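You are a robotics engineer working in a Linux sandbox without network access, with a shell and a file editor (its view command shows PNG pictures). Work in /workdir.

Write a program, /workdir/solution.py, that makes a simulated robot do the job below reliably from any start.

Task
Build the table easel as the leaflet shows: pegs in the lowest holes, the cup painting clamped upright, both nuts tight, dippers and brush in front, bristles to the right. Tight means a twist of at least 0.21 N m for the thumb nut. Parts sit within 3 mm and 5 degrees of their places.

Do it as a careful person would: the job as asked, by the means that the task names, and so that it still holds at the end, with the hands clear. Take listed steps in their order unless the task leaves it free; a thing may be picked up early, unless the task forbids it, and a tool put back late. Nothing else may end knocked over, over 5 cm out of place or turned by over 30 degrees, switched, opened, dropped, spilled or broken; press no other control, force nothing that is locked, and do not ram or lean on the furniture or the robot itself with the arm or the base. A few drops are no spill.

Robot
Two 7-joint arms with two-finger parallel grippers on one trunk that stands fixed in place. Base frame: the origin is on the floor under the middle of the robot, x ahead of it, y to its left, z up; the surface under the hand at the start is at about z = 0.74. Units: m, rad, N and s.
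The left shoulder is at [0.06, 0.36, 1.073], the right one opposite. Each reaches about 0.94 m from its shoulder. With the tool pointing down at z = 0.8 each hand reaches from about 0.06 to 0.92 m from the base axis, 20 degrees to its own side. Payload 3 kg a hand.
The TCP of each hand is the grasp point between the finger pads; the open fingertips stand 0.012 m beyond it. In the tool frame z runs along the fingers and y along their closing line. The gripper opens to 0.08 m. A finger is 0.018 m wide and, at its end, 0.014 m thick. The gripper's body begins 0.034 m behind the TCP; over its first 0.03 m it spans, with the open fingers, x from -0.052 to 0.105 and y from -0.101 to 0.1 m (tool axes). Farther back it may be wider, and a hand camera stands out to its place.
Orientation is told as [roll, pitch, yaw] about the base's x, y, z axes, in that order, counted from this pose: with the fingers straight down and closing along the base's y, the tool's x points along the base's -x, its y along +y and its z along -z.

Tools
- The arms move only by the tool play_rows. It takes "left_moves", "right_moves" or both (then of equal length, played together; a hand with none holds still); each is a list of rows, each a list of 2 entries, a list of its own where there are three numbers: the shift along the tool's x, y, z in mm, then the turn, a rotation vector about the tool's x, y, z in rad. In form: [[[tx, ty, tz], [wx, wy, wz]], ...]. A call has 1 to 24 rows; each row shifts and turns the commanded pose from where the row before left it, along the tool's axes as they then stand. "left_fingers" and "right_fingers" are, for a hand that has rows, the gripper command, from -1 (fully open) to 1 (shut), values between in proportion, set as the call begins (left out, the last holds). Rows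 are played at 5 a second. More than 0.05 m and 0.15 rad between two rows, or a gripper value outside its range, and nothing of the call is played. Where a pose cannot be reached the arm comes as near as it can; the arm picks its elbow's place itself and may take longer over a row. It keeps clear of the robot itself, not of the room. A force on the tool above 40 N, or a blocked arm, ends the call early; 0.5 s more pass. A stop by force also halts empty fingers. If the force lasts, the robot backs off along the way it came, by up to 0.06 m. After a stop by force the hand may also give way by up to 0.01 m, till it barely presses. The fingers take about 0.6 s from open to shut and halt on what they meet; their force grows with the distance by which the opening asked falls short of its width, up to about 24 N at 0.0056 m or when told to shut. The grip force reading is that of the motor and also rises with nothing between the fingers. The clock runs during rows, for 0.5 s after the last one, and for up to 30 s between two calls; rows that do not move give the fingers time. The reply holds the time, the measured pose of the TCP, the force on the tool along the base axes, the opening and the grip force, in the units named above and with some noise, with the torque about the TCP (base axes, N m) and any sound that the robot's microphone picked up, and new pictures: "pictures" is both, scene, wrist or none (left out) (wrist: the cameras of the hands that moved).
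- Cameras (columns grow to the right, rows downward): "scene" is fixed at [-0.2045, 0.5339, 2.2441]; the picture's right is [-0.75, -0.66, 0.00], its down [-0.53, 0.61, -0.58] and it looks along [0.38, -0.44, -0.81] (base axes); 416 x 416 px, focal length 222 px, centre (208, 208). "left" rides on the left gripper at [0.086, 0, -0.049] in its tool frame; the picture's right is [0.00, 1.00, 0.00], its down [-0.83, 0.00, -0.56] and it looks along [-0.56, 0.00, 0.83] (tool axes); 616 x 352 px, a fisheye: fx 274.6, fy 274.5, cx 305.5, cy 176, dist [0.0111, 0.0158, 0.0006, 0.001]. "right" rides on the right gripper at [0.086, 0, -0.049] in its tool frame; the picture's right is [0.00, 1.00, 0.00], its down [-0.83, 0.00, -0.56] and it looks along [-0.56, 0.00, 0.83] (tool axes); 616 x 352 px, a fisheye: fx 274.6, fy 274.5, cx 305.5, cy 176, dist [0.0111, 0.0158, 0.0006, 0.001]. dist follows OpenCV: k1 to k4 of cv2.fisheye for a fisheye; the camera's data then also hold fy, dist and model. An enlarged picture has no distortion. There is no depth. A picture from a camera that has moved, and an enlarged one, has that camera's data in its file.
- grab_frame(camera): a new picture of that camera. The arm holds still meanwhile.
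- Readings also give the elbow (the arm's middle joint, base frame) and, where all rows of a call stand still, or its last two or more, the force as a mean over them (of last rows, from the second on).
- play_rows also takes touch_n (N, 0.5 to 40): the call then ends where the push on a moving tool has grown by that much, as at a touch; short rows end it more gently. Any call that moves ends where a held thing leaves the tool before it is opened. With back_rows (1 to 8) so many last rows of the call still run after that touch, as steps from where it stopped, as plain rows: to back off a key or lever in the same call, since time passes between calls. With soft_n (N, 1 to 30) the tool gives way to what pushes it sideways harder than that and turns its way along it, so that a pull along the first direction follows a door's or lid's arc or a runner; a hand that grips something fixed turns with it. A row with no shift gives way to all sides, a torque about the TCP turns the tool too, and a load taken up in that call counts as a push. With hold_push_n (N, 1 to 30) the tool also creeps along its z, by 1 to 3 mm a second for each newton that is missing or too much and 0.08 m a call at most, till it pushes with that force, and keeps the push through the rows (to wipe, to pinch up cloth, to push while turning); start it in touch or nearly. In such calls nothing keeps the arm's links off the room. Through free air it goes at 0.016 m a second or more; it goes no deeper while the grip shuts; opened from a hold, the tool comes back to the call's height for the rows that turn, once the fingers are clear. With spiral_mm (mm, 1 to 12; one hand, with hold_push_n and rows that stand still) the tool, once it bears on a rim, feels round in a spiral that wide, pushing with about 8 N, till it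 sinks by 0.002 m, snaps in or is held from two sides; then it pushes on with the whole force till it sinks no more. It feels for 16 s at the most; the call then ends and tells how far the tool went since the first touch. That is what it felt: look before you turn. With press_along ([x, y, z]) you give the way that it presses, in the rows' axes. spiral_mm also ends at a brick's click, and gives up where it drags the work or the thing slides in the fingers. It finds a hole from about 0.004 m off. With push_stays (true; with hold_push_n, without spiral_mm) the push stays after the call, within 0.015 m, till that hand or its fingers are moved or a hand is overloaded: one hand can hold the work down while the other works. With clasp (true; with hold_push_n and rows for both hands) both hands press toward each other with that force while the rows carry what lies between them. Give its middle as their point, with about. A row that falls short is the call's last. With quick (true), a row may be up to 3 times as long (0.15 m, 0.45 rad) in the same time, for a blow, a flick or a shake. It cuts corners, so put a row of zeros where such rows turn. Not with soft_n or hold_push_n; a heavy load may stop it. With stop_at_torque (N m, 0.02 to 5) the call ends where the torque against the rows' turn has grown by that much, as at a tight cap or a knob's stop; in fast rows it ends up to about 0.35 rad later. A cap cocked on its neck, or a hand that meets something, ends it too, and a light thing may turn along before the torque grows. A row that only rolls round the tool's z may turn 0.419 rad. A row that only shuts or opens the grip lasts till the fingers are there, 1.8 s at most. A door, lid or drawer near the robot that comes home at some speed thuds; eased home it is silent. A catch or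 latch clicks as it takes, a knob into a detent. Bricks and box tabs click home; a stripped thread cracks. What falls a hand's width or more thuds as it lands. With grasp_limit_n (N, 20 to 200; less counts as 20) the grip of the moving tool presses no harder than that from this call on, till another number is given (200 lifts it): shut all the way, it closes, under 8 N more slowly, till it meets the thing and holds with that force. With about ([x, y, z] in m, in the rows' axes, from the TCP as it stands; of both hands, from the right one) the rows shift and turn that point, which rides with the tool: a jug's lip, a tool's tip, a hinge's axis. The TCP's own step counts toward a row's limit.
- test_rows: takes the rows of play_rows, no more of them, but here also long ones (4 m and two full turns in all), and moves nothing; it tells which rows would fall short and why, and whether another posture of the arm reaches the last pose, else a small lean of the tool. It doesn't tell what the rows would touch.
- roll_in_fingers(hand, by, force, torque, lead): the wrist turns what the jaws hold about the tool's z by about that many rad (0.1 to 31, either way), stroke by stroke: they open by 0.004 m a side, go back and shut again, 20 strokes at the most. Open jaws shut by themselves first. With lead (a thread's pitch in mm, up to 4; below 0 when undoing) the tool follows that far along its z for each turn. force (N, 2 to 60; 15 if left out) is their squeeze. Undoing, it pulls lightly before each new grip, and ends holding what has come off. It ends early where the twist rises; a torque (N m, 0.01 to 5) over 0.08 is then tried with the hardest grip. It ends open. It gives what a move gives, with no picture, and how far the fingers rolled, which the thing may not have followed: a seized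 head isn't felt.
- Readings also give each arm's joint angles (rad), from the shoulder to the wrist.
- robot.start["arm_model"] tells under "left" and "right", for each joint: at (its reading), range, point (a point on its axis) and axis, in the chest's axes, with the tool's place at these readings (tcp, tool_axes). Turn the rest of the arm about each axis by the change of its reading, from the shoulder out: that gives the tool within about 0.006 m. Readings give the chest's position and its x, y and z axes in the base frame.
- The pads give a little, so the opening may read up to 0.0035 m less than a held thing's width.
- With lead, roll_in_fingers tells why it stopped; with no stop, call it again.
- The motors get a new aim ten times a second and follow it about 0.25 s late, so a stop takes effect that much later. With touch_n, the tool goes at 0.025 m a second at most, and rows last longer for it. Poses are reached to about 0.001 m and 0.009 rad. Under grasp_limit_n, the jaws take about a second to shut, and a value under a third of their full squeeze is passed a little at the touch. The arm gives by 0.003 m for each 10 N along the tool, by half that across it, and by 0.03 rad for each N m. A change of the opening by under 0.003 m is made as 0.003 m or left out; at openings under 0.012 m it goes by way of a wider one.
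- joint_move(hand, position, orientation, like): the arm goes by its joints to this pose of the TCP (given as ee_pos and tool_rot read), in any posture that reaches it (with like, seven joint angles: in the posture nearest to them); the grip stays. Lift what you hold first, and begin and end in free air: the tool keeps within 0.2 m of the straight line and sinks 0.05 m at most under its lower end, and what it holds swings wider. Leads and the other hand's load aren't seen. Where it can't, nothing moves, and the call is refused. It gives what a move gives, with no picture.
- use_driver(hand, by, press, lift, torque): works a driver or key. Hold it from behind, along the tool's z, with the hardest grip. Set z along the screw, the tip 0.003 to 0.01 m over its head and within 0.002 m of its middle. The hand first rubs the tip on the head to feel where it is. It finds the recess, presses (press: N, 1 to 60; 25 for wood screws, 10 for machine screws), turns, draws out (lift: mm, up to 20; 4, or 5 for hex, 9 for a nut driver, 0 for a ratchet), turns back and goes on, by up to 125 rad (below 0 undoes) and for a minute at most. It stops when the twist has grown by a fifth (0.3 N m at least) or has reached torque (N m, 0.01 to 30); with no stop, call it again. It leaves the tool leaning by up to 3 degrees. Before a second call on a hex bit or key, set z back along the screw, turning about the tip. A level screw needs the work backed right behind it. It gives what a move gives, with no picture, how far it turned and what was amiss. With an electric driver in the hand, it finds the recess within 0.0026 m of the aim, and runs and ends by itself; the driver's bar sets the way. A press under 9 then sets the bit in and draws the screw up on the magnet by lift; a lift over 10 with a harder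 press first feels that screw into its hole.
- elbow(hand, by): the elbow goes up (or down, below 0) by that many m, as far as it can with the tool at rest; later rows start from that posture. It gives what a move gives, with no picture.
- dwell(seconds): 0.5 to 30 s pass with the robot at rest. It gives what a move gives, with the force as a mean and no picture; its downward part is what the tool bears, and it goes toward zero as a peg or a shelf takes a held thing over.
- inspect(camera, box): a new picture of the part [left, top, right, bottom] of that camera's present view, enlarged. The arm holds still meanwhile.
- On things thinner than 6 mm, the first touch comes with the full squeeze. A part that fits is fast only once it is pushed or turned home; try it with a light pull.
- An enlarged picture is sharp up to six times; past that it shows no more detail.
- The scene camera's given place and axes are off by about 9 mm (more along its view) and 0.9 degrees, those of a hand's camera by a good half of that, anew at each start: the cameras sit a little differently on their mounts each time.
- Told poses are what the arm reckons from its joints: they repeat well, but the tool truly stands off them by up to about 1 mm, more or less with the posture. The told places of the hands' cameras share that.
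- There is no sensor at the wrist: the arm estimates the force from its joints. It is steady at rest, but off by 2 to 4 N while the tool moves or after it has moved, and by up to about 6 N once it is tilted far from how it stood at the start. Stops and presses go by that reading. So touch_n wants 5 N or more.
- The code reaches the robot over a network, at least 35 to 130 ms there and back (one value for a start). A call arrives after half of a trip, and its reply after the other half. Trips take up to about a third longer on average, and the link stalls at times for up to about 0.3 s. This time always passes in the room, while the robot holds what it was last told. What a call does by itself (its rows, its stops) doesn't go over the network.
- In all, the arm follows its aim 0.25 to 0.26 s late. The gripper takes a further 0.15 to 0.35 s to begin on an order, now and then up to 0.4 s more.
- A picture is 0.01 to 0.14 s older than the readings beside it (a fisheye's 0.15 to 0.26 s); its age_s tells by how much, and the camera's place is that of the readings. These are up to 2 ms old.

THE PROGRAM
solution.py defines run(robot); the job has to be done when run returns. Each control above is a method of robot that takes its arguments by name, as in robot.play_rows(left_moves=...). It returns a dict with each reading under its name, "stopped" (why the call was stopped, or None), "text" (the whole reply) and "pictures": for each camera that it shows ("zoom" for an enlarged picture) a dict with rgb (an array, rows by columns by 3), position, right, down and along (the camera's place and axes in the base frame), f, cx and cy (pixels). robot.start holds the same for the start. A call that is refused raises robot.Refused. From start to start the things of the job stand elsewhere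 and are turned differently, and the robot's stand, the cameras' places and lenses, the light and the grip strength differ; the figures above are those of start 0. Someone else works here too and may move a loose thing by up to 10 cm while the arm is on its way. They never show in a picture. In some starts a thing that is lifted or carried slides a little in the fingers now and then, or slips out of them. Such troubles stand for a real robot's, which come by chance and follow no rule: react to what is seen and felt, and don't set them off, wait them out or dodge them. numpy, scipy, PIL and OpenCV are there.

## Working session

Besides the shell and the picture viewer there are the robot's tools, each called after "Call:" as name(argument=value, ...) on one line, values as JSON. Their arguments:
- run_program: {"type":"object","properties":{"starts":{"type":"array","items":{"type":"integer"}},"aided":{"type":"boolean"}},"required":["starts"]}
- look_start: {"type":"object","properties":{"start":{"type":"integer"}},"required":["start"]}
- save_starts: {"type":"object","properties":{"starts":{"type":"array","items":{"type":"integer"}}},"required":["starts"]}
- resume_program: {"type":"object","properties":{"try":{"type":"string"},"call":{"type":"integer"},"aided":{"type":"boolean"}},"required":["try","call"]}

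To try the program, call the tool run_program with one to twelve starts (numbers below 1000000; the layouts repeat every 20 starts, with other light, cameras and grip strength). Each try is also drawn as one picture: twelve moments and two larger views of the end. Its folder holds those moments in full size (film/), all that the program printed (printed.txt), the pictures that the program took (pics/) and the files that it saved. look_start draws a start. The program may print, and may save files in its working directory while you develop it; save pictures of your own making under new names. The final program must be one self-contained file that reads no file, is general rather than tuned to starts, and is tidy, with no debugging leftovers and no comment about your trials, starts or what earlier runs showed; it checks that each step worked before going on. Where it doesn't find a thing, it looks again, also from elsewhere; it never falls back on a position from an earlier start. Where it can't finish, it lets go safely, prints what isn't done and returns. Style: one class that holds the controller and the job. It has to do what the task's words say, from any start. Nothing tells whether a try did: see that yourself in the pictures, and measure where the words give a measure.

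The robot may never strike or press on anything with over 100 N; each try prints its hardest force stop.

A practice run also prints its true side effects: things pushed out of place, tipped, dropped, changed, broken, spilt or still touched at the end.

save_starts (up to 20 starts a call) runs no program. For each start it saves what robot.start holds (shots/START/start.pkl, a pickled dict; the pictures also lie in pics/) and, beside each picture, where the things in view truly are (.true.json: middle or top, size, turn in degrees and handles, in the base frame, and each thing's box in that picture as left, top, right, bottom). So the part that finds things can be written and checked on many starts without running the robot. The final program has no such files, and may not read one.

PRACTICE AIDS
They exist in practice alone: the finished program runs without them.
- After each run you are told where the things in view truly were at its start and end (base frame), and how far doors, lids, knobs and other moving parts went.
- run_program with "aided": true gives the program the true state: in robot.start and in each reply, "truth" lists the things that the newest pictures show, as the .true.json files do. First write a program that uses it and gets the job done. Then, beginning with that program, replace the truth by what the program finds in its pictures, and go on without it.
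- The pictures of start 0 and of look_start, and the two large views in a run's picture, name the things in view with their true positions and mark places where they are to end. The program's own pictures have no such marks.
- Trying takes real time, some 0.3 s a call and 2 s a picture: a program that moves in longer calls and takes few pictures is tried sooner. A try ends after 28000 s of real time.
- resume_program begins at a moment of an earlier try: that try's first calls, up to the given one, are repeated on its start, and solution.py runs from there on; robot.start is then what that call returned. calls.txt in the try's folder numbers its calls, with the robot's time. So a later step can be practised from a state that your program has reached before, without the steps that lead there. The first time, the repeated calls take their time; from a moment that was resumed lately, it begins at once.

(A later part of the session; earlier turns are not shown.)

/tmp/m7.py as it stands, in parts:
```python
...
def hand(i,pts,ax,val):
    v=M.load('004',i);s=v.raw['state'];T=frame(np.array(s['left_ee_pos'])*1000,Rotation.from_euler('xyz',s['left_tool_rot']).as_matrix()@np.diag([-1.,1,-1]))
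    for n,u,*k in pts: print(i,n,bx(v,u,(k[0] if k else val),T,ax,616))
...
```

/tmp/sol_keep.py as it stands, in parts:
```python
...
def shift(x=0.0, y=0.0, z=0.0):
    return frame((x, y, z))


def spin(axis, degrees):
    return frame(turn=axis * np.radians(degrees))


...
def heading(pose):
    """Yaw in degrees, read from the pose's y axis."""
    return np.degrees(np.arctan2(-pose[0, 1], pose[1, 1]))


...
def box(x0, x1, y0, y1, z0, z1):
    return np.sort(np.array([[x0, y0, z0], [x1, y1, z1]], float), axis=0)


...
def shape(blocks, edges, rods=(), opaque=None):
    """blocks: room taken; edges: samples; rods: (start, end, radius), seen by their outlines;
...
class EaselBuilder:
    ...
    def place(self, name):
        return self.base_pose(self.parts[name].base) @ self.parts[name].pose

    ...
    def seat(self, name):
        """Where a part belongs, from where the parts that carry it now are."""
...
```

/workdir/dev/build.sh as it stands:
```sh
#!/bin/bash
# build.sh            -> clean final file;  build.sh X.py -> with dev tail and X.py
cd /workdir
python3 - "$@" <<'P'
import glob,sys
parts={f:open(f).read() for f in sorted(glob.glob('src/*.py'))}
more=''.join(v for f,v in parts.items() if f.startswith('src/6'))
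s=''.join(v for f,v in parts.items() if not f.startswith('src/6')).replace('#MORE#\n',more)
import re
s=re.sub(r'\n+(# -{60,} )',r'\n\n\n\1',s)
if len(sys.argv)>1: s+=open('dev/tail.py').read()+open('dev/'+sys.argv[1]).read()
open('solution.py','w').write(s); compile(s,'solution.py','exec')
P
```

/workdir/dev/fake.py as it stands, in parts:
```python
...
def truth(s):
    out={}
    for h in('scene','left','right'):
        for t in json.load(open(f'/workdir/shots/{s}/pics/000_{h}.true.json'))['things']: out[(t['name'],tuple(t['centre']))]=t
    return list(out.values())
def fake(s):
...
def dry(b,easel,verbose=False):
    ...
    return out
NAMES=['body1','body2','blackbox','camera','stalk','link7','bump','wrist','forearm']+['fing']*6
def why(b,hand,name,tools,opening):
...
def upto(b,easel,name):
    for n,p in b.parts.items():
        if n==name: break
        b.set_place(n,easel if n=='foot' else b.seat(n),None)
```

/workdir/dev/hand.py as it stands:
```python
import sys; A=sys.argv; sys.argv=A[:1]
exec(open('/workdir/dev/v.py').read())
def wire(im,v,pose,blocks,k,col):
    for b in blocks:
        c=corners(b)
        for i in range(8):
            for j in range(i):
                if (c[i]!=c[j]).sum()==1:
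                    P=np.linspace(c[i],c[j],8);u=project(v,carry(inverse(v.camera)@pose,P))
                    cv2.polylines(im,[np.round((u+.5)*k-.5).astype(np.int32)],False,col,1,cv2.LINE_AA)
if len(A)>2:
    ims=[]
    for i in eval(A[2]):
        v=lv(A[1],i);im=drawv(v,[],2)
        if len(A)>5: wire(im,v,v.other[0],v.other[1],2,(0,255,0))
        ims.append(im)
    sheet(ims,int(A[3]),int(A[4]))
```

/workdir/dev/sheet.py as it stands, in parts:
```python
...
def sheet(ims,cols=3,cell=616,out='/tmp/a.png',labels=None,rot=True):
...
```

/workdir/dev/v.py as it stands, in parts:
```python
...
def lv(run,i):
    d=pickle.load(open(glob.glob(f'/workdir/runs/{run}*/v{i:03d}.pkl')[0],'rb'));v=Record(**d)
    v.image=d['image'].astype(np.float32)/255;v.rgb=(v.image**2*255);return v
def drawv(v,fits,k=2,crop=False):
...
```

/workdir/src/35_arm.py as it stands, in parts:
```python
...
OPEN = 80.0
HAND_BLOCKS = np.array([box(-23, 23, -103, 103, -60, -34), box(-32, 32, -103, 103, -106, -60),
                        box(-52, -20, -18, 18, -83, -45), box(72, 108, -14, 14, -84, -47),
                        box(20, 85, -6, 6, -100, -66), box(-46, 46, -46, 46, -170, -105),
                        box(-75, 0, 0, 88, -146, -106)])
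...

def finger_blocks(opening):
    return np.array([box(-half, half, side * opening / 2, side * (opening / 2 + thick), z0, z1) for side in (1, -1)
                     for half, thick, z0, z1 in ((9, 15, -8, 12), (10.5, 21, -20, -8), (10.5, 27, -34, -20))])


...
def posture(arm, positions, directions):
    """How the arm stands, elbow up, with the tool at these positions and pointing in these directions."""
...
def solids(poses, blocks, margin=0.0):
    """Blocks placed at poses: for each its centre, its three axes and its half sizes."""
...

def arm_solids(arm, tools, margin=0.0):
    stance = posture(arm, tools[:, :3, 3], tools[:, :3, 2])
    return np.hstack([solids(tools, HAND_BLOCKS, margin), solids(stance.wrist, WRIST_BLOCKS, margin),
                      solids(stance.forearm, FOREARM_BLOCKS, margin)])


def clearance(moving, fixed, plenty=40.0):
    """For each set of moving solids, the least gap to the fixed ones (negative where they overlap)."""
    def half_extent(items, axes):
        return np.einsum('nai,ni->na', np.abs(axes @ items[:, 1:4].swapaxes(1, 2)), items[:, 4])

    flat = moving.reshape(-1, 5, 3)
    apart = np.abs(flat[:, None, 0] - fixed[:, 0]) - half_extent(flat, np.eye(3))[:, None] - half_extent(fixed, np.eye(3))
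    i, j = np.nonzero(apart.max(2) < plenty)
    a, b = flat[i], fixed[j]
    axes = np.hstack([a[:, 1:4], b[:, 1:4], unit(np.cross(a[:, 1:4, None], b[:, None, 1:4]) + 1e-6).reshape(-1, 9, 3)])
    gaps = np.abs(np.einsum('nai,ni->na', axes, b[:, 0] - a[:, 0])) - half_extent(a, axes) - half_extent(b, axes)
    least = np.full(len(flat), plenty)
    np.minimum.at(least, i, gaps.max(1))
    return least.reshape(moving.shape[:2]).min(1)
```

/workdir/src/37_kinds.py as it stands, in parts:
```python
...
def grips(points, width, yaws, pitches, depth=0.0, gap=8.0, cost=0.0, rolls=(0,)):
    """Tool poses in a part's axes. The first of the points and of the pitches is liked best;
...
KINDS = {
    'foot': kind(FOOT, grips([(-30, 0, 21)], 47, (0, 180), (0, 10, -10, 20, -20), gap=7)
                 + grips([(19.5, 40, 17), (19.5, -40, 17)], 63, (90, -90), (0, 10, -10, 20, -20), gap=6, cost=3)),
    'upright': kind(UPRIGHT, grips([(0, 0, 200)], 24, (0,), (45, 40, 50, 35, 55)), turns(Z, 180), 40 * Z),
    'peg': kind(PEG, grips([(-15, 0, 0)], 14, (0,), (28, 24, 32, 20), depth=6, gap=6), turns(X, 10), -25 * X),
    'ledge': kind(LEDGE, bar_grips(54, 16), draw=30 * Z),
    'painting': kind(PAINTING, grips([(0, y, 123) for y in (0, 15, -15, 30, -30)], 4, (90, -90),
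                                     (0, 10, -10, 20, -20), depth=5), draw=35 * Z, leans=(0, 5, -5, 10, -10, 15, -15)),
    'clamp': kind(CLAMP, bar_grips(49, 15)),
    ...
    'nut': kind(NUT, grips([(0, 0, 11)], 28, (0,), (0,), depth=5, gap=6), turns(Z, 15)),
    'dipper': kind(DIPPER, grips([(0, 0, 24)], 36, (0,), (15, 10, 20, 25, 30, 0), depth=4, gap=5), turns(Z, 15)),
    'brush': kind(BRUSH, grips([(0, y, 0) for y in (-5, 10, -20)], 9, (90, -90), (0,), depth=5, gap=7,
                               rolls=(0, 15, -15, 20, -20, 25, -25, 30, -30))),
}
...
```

View /tmp/a.png

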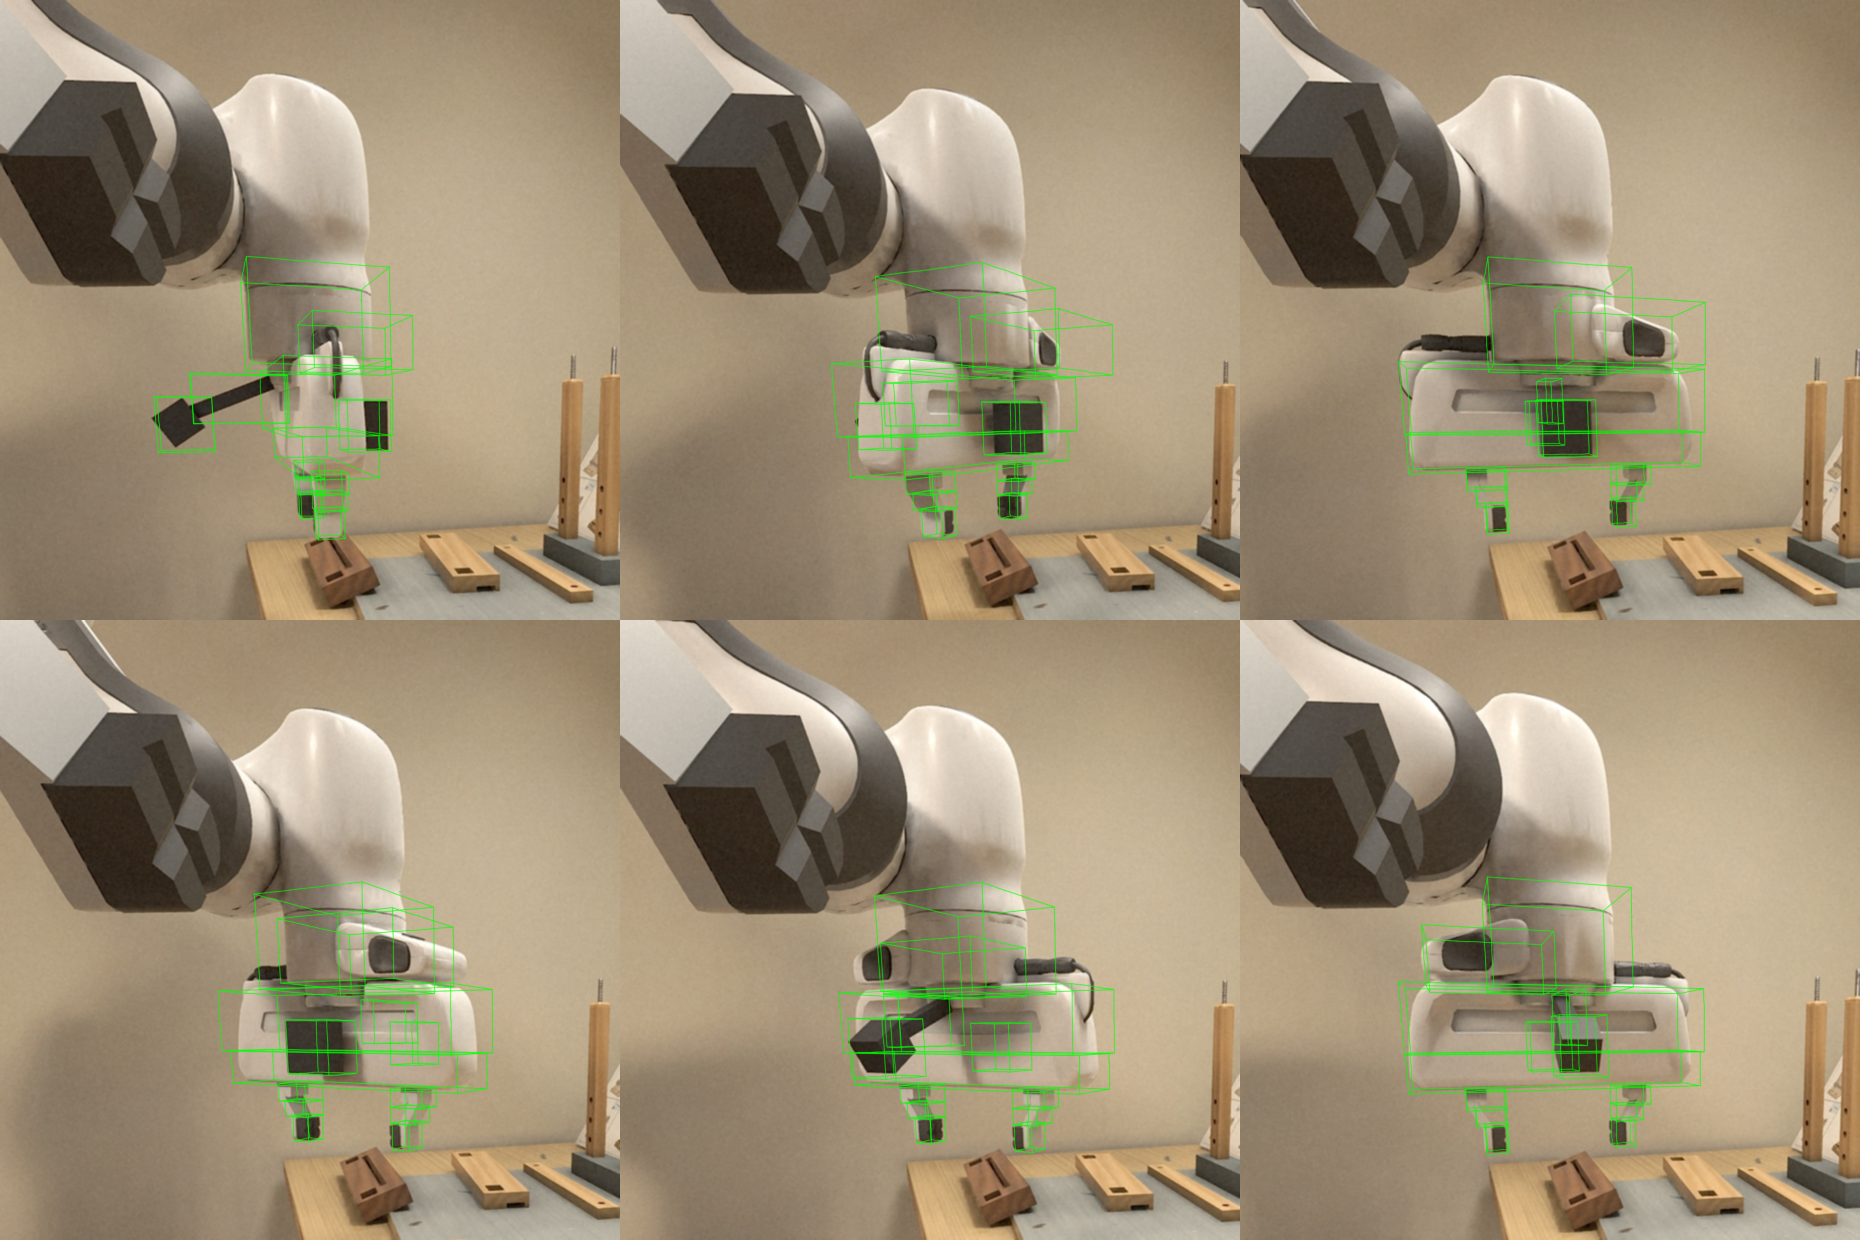

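```bash
cd /workdir; python3 - <<'E'
import sys; sys.argv=sys.argv[:1]
exec(open('/workdir/dev/hand.py').read())
ims=[]
for i in (21,22,23,24,25):
    v=lv('011',i);im=drawv(v,[],2)
    wire(im,v,v.other[0],v.other[1],2,(0,255,0));ims.append(im)
v=lv('011',17);im=drawv(v,[],4);h=im.shape[0]
ims.append(np.ascontiguousarray(im[0:450,300:1400]))
sheet(ims,3,620)
E
```

```text
(no output)
```

View /tmp/a.png

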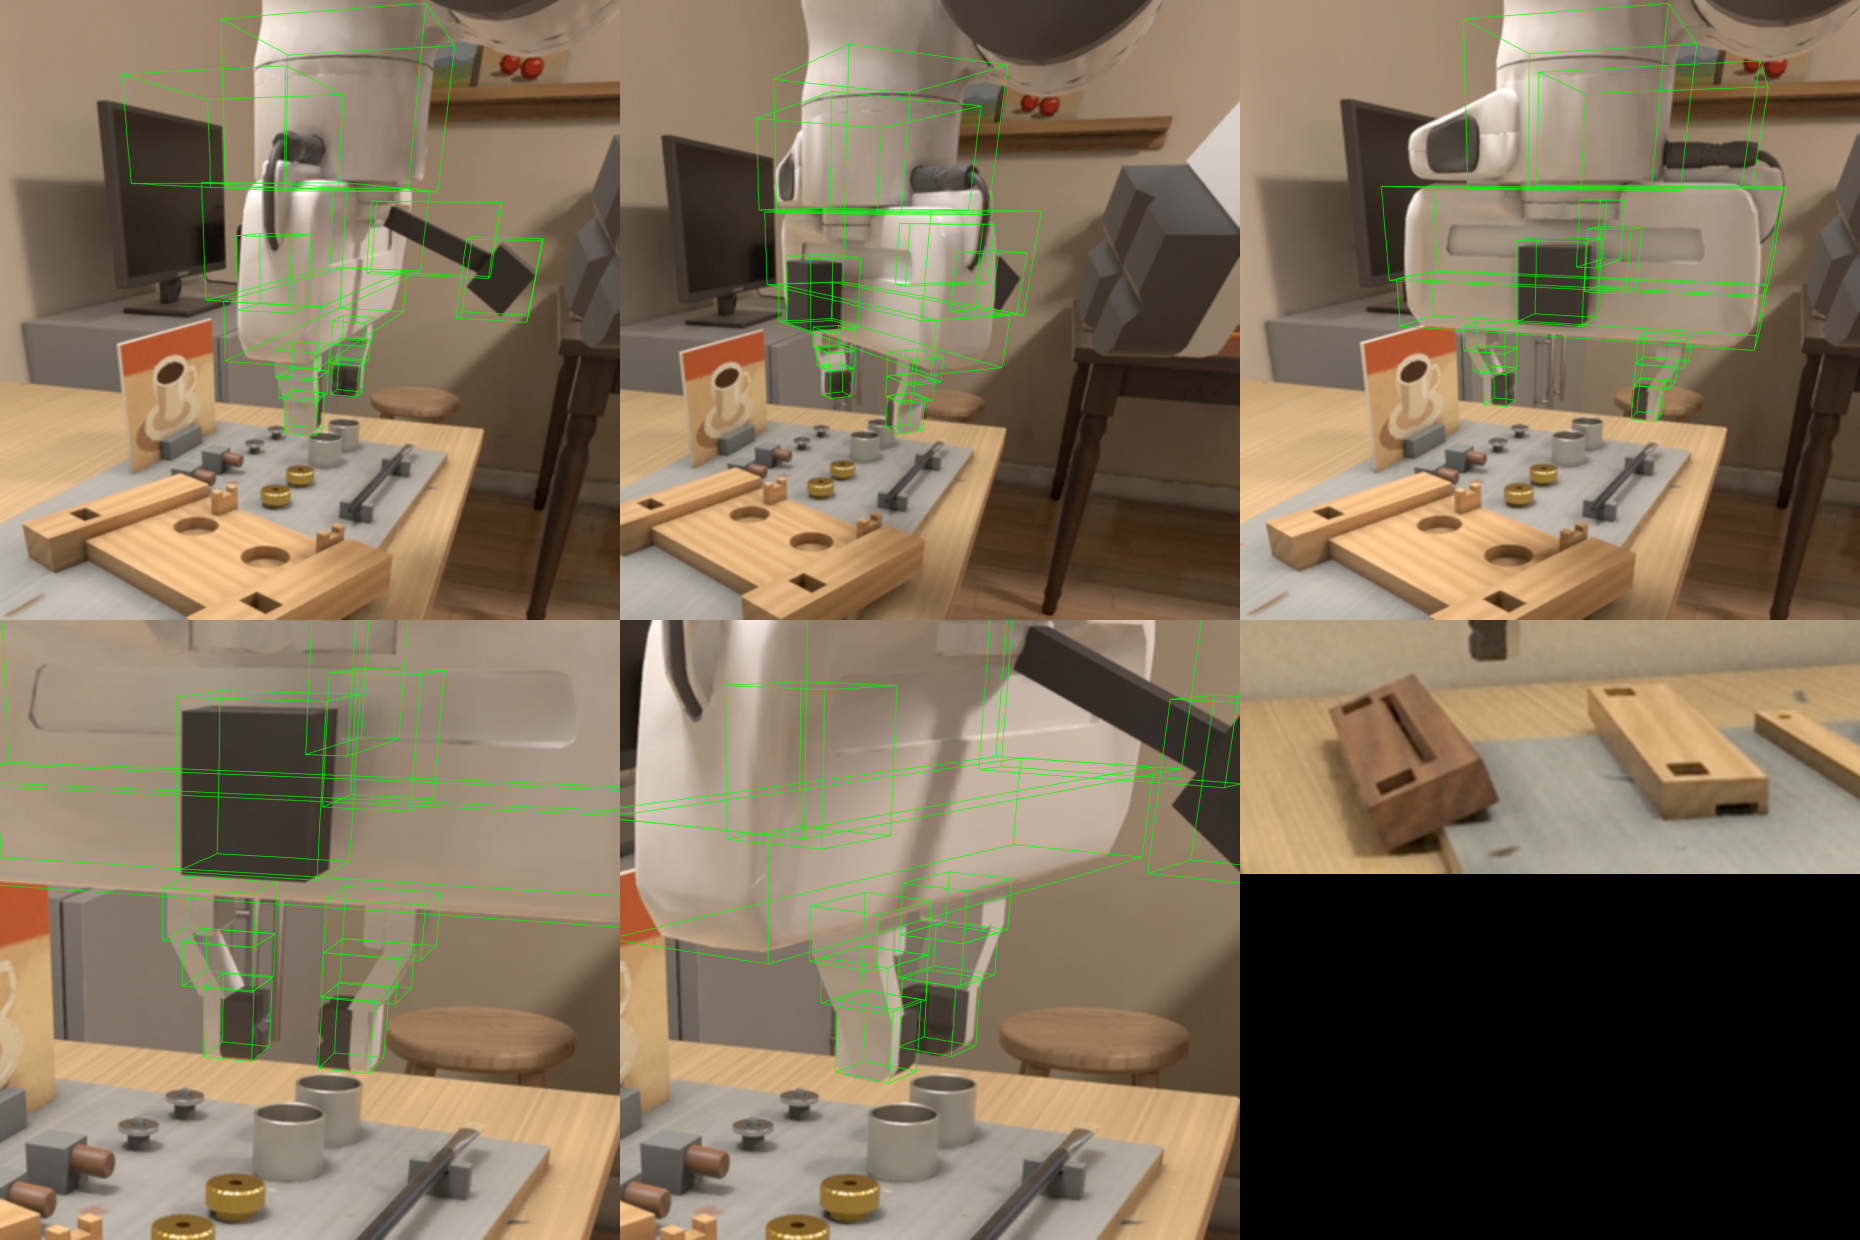

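```bash
cd /workdir; python3 - <<'E'
s=open('src/35_arm.py').read()
a=s.index('HAND_BLOCKS =');b=s.index('def finger_blocks')
s=s[:a]+'''HAND_BLOCKS = np.array([box(-22, 22, -103, 103, -60, -34), box(-30, 30, -103, 103, -106, -60),
                        box(-52, -20, -18, 18, -83, -45), box(72, 108, -14, 14, -84, -47),
                        box(20, 85, -6, 6, -100, -66), box(-45, 45, -35, 35, -170, -105),
                        box(-30, 30, -95, 95, -150, -106)])
WRIST_BLOCKS = np.array([box(-46, 46, -46, 46, -90, 50), box(46, 136, -52, 52, -50, 48)])
FOREARM_BLOCKS = np.array([box(-60, 60, -60, 60, 100, 440), box(-55, 55, 30, 120, -55, 200)])


'''+s[b:]
s=s.replace("solids(stance.forearm, FOREARM_BLOCKS, margin)])","solids(stance.forearm @ np.diag([1, np.sign(arm.middle), 1, 1]), FOREARM_BLOCKS, margin)])")
open('src/35_arm.py','w').write(s)
E
cat > /tmp/t.py <<'E'
import sys; sys.argv=sys.argv[:1]
exec(open('/workdir/dev/hand.py').read())
ims=[]
for i,sg in ((15,-1),(18,-1),(21,1)):
    v=lv('011',i);im=drawv(v,[],2)
    arm=Record(shoulder=np.array([60,-360*sg,1073]),middle=45*sg)
    T=v.other[0];st=posture(arm,T[None,:3,3],T[None,:3,2])
    wire(im,v,T,HAND_BLOCKS,2,(0,255,0));wire(im,v,st.wrist[0],WRIST_BLOCKS,2,(0,0,255));wire(im,v,st.forearm[0]@np.diag([1,sg,1,1]),FOREARM_BLOCKS,2,(255,0,0));ims.append(im)
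    print(st.forearm[0])
sheet(ims,3,620)
E
python3 /tmp/t.py
```

```text
[[  -0.56   -0.53   -0.64  485.45]
 [   0.35   -0.85    0.4    95.4 ]
 [  -0.75    0.      0.66 1066.45]
 [   0.      0.      0.      1.  ]]
[[  -0.56   -0.53   -0.64  486.88]
 [   0.35   -0.85    0.4    96.08]
 [  -0.75    0.      0.66 1067.4 ]
 [   0.      0.      0.      1.  ]]
[[  -0.55    0.39   -0.74  519.17]
 [  -0.23   -0.92   -0.31 -165.28]
 [  -0.8    -0.      0.6  1106.71]
 [   0.      0.      0.      1.  ]]
```

View /tmp/a.png

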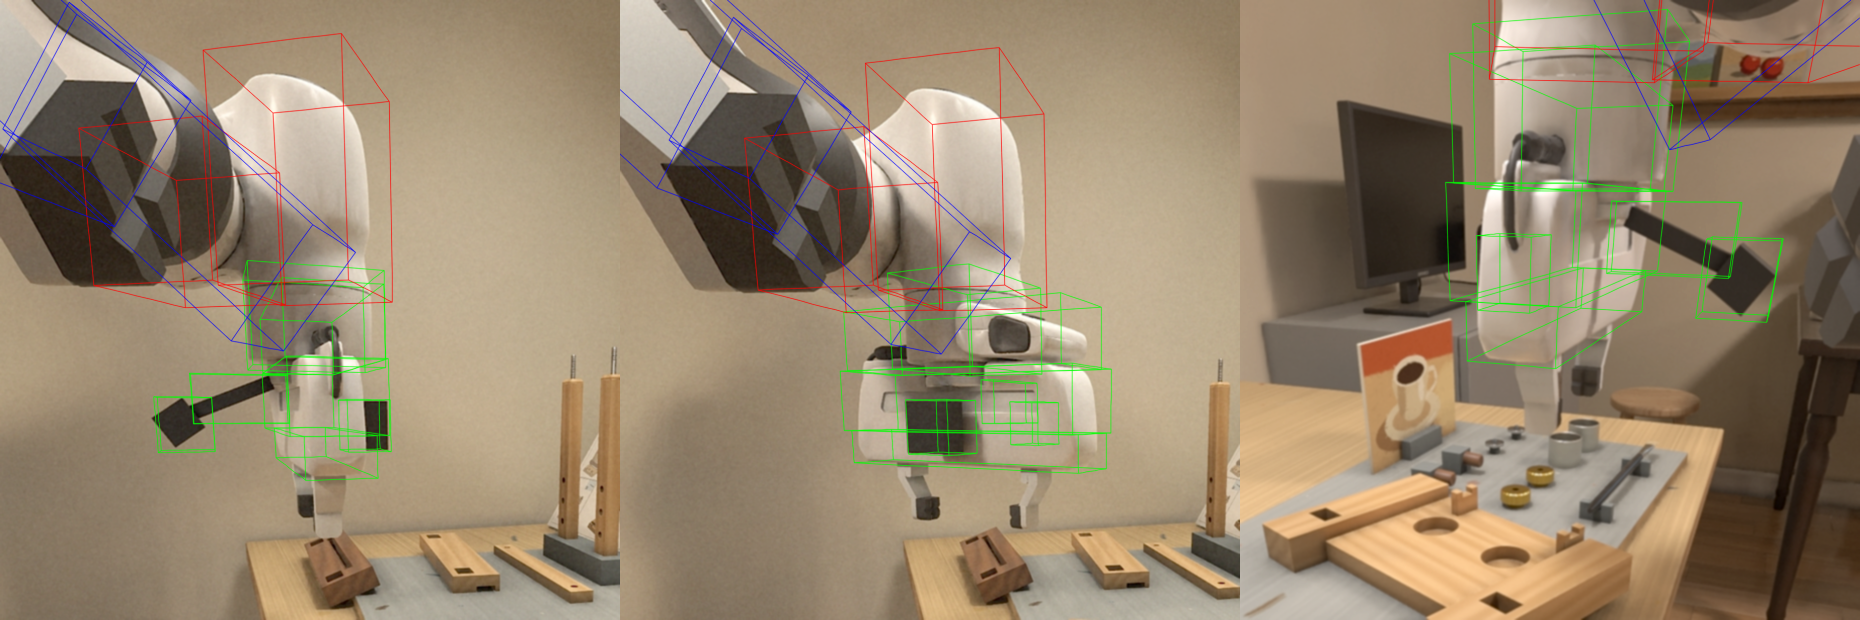

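```bash
cd /workdir; python3 - <<'E'
s=open('src/35_arm.py').read()
a=s.index('HAND_BLOCKS =');b=s.index('WRIST_BLOCKS =')
s=s[:a]+'''HAND_BLOCKS = np.array([box(-21, 21, -102, 102, -60, -34), box(-30, 30, -102, 102, -106, -60),
                        box(-52, -20, -17, 17, -82, -46), box(20, 85, -6, 6, -100, -66),
                        box(-45, 45, -35, 35, -170, -105), box(-30, 30, -95, 95, -150, -106)])
CAMERA_MOUNT, CAMERA_BLOCKS = shift(90, 0, -65.5) @ spin(Y, -34), np.array([box(-13, 13, -13, 13, -13, 13)])
'''+s[b:]
a=s.index('def arm_solids');b=s.index('def clearance')
s=s[:a]+'''def arm_solids(arm, tools, margin=0.0):
    stance, inward = posture(arm, tools[:, :3, 3], tools[:, :3, 2]), np.diag([1, -np.sign(arm.middle), 1, 1])
    return np.hstack([solids(tools, HAND_BLOCKS, margin), solids(tools @ CAMERA_MOUNT, CAMERA_BLOCKS, margin),
                      solids(stance.wrist, WRIST_BLOCKS, margin), solids(stance.forearm @ inward, FOREARM_BLOCKS, margin)])


'''+s[b:]
s=s.replace("((9, 15, -8, 12), (10.5, 21, -20, -8), (10.5, 27, -34, -20))","((9, 14, -8, 12), (10.5, 22, -20, -8), (10.5, 27, -34, -20))")
open('src/35_arm.py','w').write(s)
s=open('src/37_kinds.py').read()
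s=s.replace("grips([(-15, 0, 0)], 14, (0,), (28, 24, 32, 20), depth=6, gap=6)","grips([(-17, 0, 0)], 14, (0,), (35, 32, 28, 24), depth=6, gap=6)")
s=s.replace("grips([(0, 0, 24)], 36, (0,), (15, 10, 20, 25, 30, 0), depth=4, gap=5)","grips([(0, 0, 25)], 36, (0,), (20, 15, 25, 30), depth=5, gap=5)")
s=s.replace("9, (90, -90), (0,), depth=5, gap=7,","9, (90, -90), (0,), depth=7, gap=5,")
s=s.replace("rolls=(0, 15, -15, 20, -20, 25, -25, 30, -30)","rolls=(0, 24, -24, 27, -27)")
s=s.replace("leans=(0, 5, -5, 10, -10, 15, -15)","leans=range(-20, 21, 4)")
open('src/37_kinds.py','w').write(s)
s=open('dev/fake.py').read()
s=s.replace("NAMES=['body1','body2','blackbox','camera','stalk','link7','bump','wrist','forearm']","NAMES=['body1','body2','blackbox','stalk','link7','bump','camera','wrist1','wrist2','forearm','disc']").replace("k>8","k>10")
open('dev/fake.py','w').write(s)
E
cat > /tmp/t.py <<'E'
exec(open('/workdir/dev/fake.py').read())
import time
for s in range(20):
    b=fake(s);t=time.time()
    o=dry(b,b.tray@shift(-205,290))
    print(s,b.tray[:2,3].round(),round(heading(b.tray)),' '.join(('%s%4.1f'%(p.hand[0],p.cost) if p else ' --- ') for p in o.values()),[(t['name'],t['tilt']) for t in truth(s) if 2<t['tilt']<80])
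print(list(o))
E
python3 /tmp/t.py
```

```text
0 [ 886. -195.] 0 l 0.3 l 6.6 l 1.4  ---   ---  l 7.7 r16.8 l 2.9 l 2.5 r 0.3 r18.2 r 2.7  ---  r 0.5 r 0.4 l10.4 []
1 [ 864. -322.] -5 r 1.3 l 5.0 l 1.1  ---   ---  l13.3 r 8.1 l 4.2 l 9.2 r 0.4 r 3.1 r 1.6  ---  r 1.7 r 1.8 r13.2 []
2 [ 896. -355.] 0 r 4.0 l 6.0 l 0.7  ---   ---   ---  r12.4 l 7.8 l10.6 r 0.4 r 1.7  ---  r 7.6 r 0.2 r 0.3 r13.1 [('dark easel ledge', 9)]
3 [ 891. -293.] -1 r 1.2 l 5.7 l 1.1  ---   ---  l12.4 r12.7 l 4.6 l 5.7 r 0.4 r 4.2  ---   ---  r 0.3 r 0.3 r12.5 [('dark easel ledge', 15)]
4 [ 868. -258.] -2 l 0.2 l 5.9 l 1.3  ---   ---  l 7.6 r10.2 l 3.2 l 2.4 r 0.4 r 5.0 r 0.4  ---  r 0.4 r 1.7 l12.0 [('dark easel ledge', 19)]
5 [ 886. -180.] 2 l 0.9 l 7.0 l 1.5  ---   ---  l 7.8 r17.2 l 2.9 l 2.9 r 0.4 r17.5 r 1.6  ---  r 1.6 r 1.7 l10.4 []
6 [ 864. -332.] -3 r 1.9 l 5.8 l 1.1  ---   ---  l14.4 r 7.9 l 2.7  ---  r 0.4 r 1.7 r 5.6  ---  r 0.4 r 0.4 r13.6 [('dark easel ledge', 15)]
7 [ 895. -290.] 0 r 0.5 l 6.0 l 1.1  ---   ---  l13.7 r13.3 l 3.8 l 4.0 r 0.4 r 4.0 r 3.3  ---  r 0.3 r 0.3 r12.4 [('easel head rail', 5)]
8 [ 889. -254.] 0 l 0.7 l 6.0 l 1.2  ---   ---  l 8.0 r13.9 l 3.0 l 2.5 r 0.4 r 6.2 r 0.7  ---  r 0.3 r 0.4 r12.3 []
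9 [ 879. -185.] 0 l 1.1 l 6.8 l 1.5  ---   ---  l 7.5 r15.9 l 2.9 l 2.2 r 0.3 r18.2 r 2.5  ---  r 0.3 r 0.4 l10.6 []
10 [ 851. -277.] -4 r 0.6 l 5.7 l 1.3  ---   ---  l 7.6 r 6.8 l 2.9  ---  r 0.4 r 3.5 r 2.3  ---  r 0.4 r 1.8 l11.7 []
11 [ 893. -263.] 0 r 4.9 l 5.9 l 1.2  ---   ---  l 9.8 r14.4 l 2.3 l 3.2 r 0.4 r 5.8 r10.3  ---  r 0.3 r 0.3 r12.2 []
12 [ 875. -215.] -3 l 0.6 l 6.2 l 1.4  ---   ---  l 9.8 r14.1 l 1.6 l10.3 r 0.3 r17.7 r 6.1  ---  r 0.4 r 0.4 l10.4 []
13 [ 878. -278.] -1 l 5.4 l 6.1 l 1.2  ---   ---   ---  r10.8 l 3.5 l 2.7 r 0.4 r 3.8  ---   ---  r 0.3 r 0.4 r12.7 []
14 [ 904. -188.] 3 l 1.3 l 6.4 l 1.4  ---   ---  l 7.5 r21.0 l 1.5 l 9.4 r 0.6 r19.8 r 2.2  ---  r 0.2 r 0.2 l11.4 []
15 [ 869. -260.] -3 l 0.8 l 5.5 l 1.3  ---   ---  l 7.7 r10.7 l 1.5 l 3.5 r 0.4 r 6.0 r 0.6  ---  r 0.4 r 0.4 l11.9 []
16 [ 849. -399.] -5 r 0.4 l 5.5 l 0.7  ---   ---   ---  r 5.7 l 8.7 l15.2 r 0.4 r 0.3  ---  r 2.2 r 1.9 r 1.7 r14.9 [('dark easel ledge', 21)]
17 [ 893. -306.] 0 l 0.3 l 6.1 l 1.0  ---   ---  l17.0 r12.3 l 4.1 l10.4 r 0.4 r 3.3 r 5.6  ---  r 0.3 r 0.3 r12.7 []
18 [ 845. -262.] -3 r 0.6 l 6.4 l 1.4  ---   ---  l 7.7 r 6.2 l 1.5 l 2.1 r 0.4 r 3.3 r 1.5  ---  r 0.4 r 0.5 l10.9 []
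19 [ 876. -273.] -3 r 0.7 l 5.3 l 1.2  ---   ---  l 8.4 r11.4 l 3.4 l 5.6 r 0.4 r 5.7 r 0.6  ---  r 0.4 r 0.4 r12.5 [('dark easel ledge', 9)]
['foot', 'right upright', 'left upright', 'right peg', 'left peg', 'ledge', 'painting', 'clamp', 'rail', 'right washer', 'left washer', 'right nut', 'left nut', 'right dipper', 'left dipper', 'brush']
```

```bash
cd /workdir; cat > /tmp/t.py <<'E'
exec(open('/workdir/dev/fake.py').read())
for s in (0,3,16):
  b=fake(s);e=b.tray@shift(-205,290)
  for n in('right peg','left peg'):
    b=fake(s);upto(b,e,n)
    for g in KINDS['peg'].grips:
        print(s,n,round(g.cost,1),'take',why(b,'right',n,(b.place(n)@g.pose)[None],26),'give',why(b,'right',n,(b.seat(n)@g.pose)[None],26), posture(b.arms['right'],(b.seat(n)@g.pose)[None,:3,3],(b.seat(n)@g.pose)[None,:3,2]).bend)
E
python3 /tmp/t.py
```

```text
0 right peg 0.0 take strain 0.34 [(-24.0, 'body2', 'right upright'), (-17.0, 'bump', 'right upright'), (1.5, 'camera', 'tray'), (4.9, 'body1', 'right upright')] give strain 0.35 [(4.2, 'blackbox', 'right upright')] [-0.43]
0 right peg 0.3 take strain 0.20 [(-24.0, 'body2', 'right upright'), (-17.0, 'bump', 'right upright'), (6.0, 'camera', 'tray'), (7.2, 'body1', 'right upright')] give strain 0.21 [(0.5, 'blackbox', 'right upright')] [3.68]
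0 right peg 0.7 take strain 0.00 [(-19.1, 'body2', 'right upright'), (-17.0, 'bump', 'right upright')] give strain 0.03 [(-4.5, 'blackbox', 'right upright')] [9.08]
0 right peg 1.1 take strain 0.00 [(-17.0, 'bump', 'right upright'), (-13.0, 'body2', 'right upright')] give strain 0.00 [(-9.4, 'blackbox', 'right upright')] [14.44]
0 left peg 0.0 take strain 0.48 [(6.7, 'camera', 'tray')] give strain 0.56 [(4.2, 'blackbox', 'left upright')] [28.23]
0 left peg 0.3 take strain 0.33 [] give strain 0.62 [(0.5, 'blackbox', 'left upright')] [31.61]
0 left peg 0.7 take strain 0.14 [] give strain 0.73 [(-4.5, 'blackbox', 'left upright')] [36.33]
0 left peg 1.1 take strain 0.00 [] give strain 0.86 [(-9.4, 'blackbox', 'left upright')] [41.44]
3 right peg 0.0 take strain 0.51 [(-24.0, 'body2', 'right upright'), (-17.0, 'bump', 'right upright'), (1.5, 'camera', 'tray'), (3.6, 'camera', 'right nut')] give strain 0.60 [(4.2, 'blackbox', 'right upright')] [-7.91]
3 right peg 0.3 take strain 0.36 [(-24.0, 'body2', 'right upright'), (-17.0, 'bump', 'right upright'), (5.6, 'camera', 'right nut'), (6.0, 'camera', 'tray')] give strain 0.45 [(0.5, 'blackbox', 'right upright')] [-3.54]
3 right peg 0.7 take strain 0.16 [(-19.1, 'body2', 'right upright'), (-17.0, 'bump', 'right upright'), (8.7, 'camera', 'right nut')] give strain 0.26 [(-4.5, 'blackbox', 'right upright')] [2.25]
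3 right peg 1.1 take strain 0.00 [(-17.0, 'bump', 'right upright'), (-13.0, 'body2', 'right upright')] give strain 0.07 [(-9.4, 'blackbox', 'right upright')] [7.99]
3 left peg 0.0 take strain 0.60 [(2.1, 'camera', 'left nut'), (6.7, 'camera', 'tray')] give strain 0.20 [(4.2, 'blackbox', 'left upright')] [14.32]
3 left peg 0.3 take strain 0.45 [(4.2, 'camera', 'left nut')] give strain 0.12 [(0.5, 'blackbox', 'left upright')] [17.94]
3 left peg 0.7 take strain 0.25 [(7.3, 'camera', 'left nut')] give strain 0.02 [(-4.5, 'blackbox', 'left upright')] [22.77]
3 left peg 1.1 take strain 0.04 [] give strain 0.00 [(-9.4, 'blackbox', 'left upright')] [27.65]
16 right peg 0.0 take strain 0.77 [(-24.0, 'body2', 'right upright'), (-17.0, 'bump', 'right upright'), (1.5, 'camera', 'tray'), (4.9, 'body1', 'right upright')] give strain 0.86 [(4.2, 'blackbox', 'right upright')] [-15.92]
16 right peg 0.3 take strain 0.62 [(-24.0, 'body2', 'right upright'), (-17.0, 'bump', 'right upright'), (6.0, 'camera', 'tray'), (7.2, 'body1', 'right upright')] give strain 0.71 [(0.5, 'blackbox', 'right upright')] [-11.38]
16 right peg 0.7 take strain 0.41 [(-19.1, 'body2', 'right upright'), (-17.0, 'bump', 'right upright')] give strain 0.51 [(-4.5, 'blackbox', 'right upright')] [-5.37]
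16 right peg 1.1 take strain 0.21 [(-17.0, 'bump', 'right upright'), (-13.0, 'body2', 'right upright')] give strain 0.31 [(-9.4, 'blackbox', 'right upright')] [0.58]
16 left peg 0.0 take strain 0.83 [(6.7, 'camera', 'tray')] give strain 0.21 [(4.2, 'blackbox', 'left upright')] [3.83]
16 left peg 0.3 take strain 0.68 [] give strain 0.11 [(0.5, 'blackbox', 'left upright')] [7.61]
16 left peg 0.7 take strain 0.47 [] give strain 0.01 [(-4.5, 'blackbox', 'left upright')] [12.57]
16 left peg 1.1 take strain 0.26 [] give strain 0.00 [(-9.4, 'blackbox', 'left upright')] [17.46]
```

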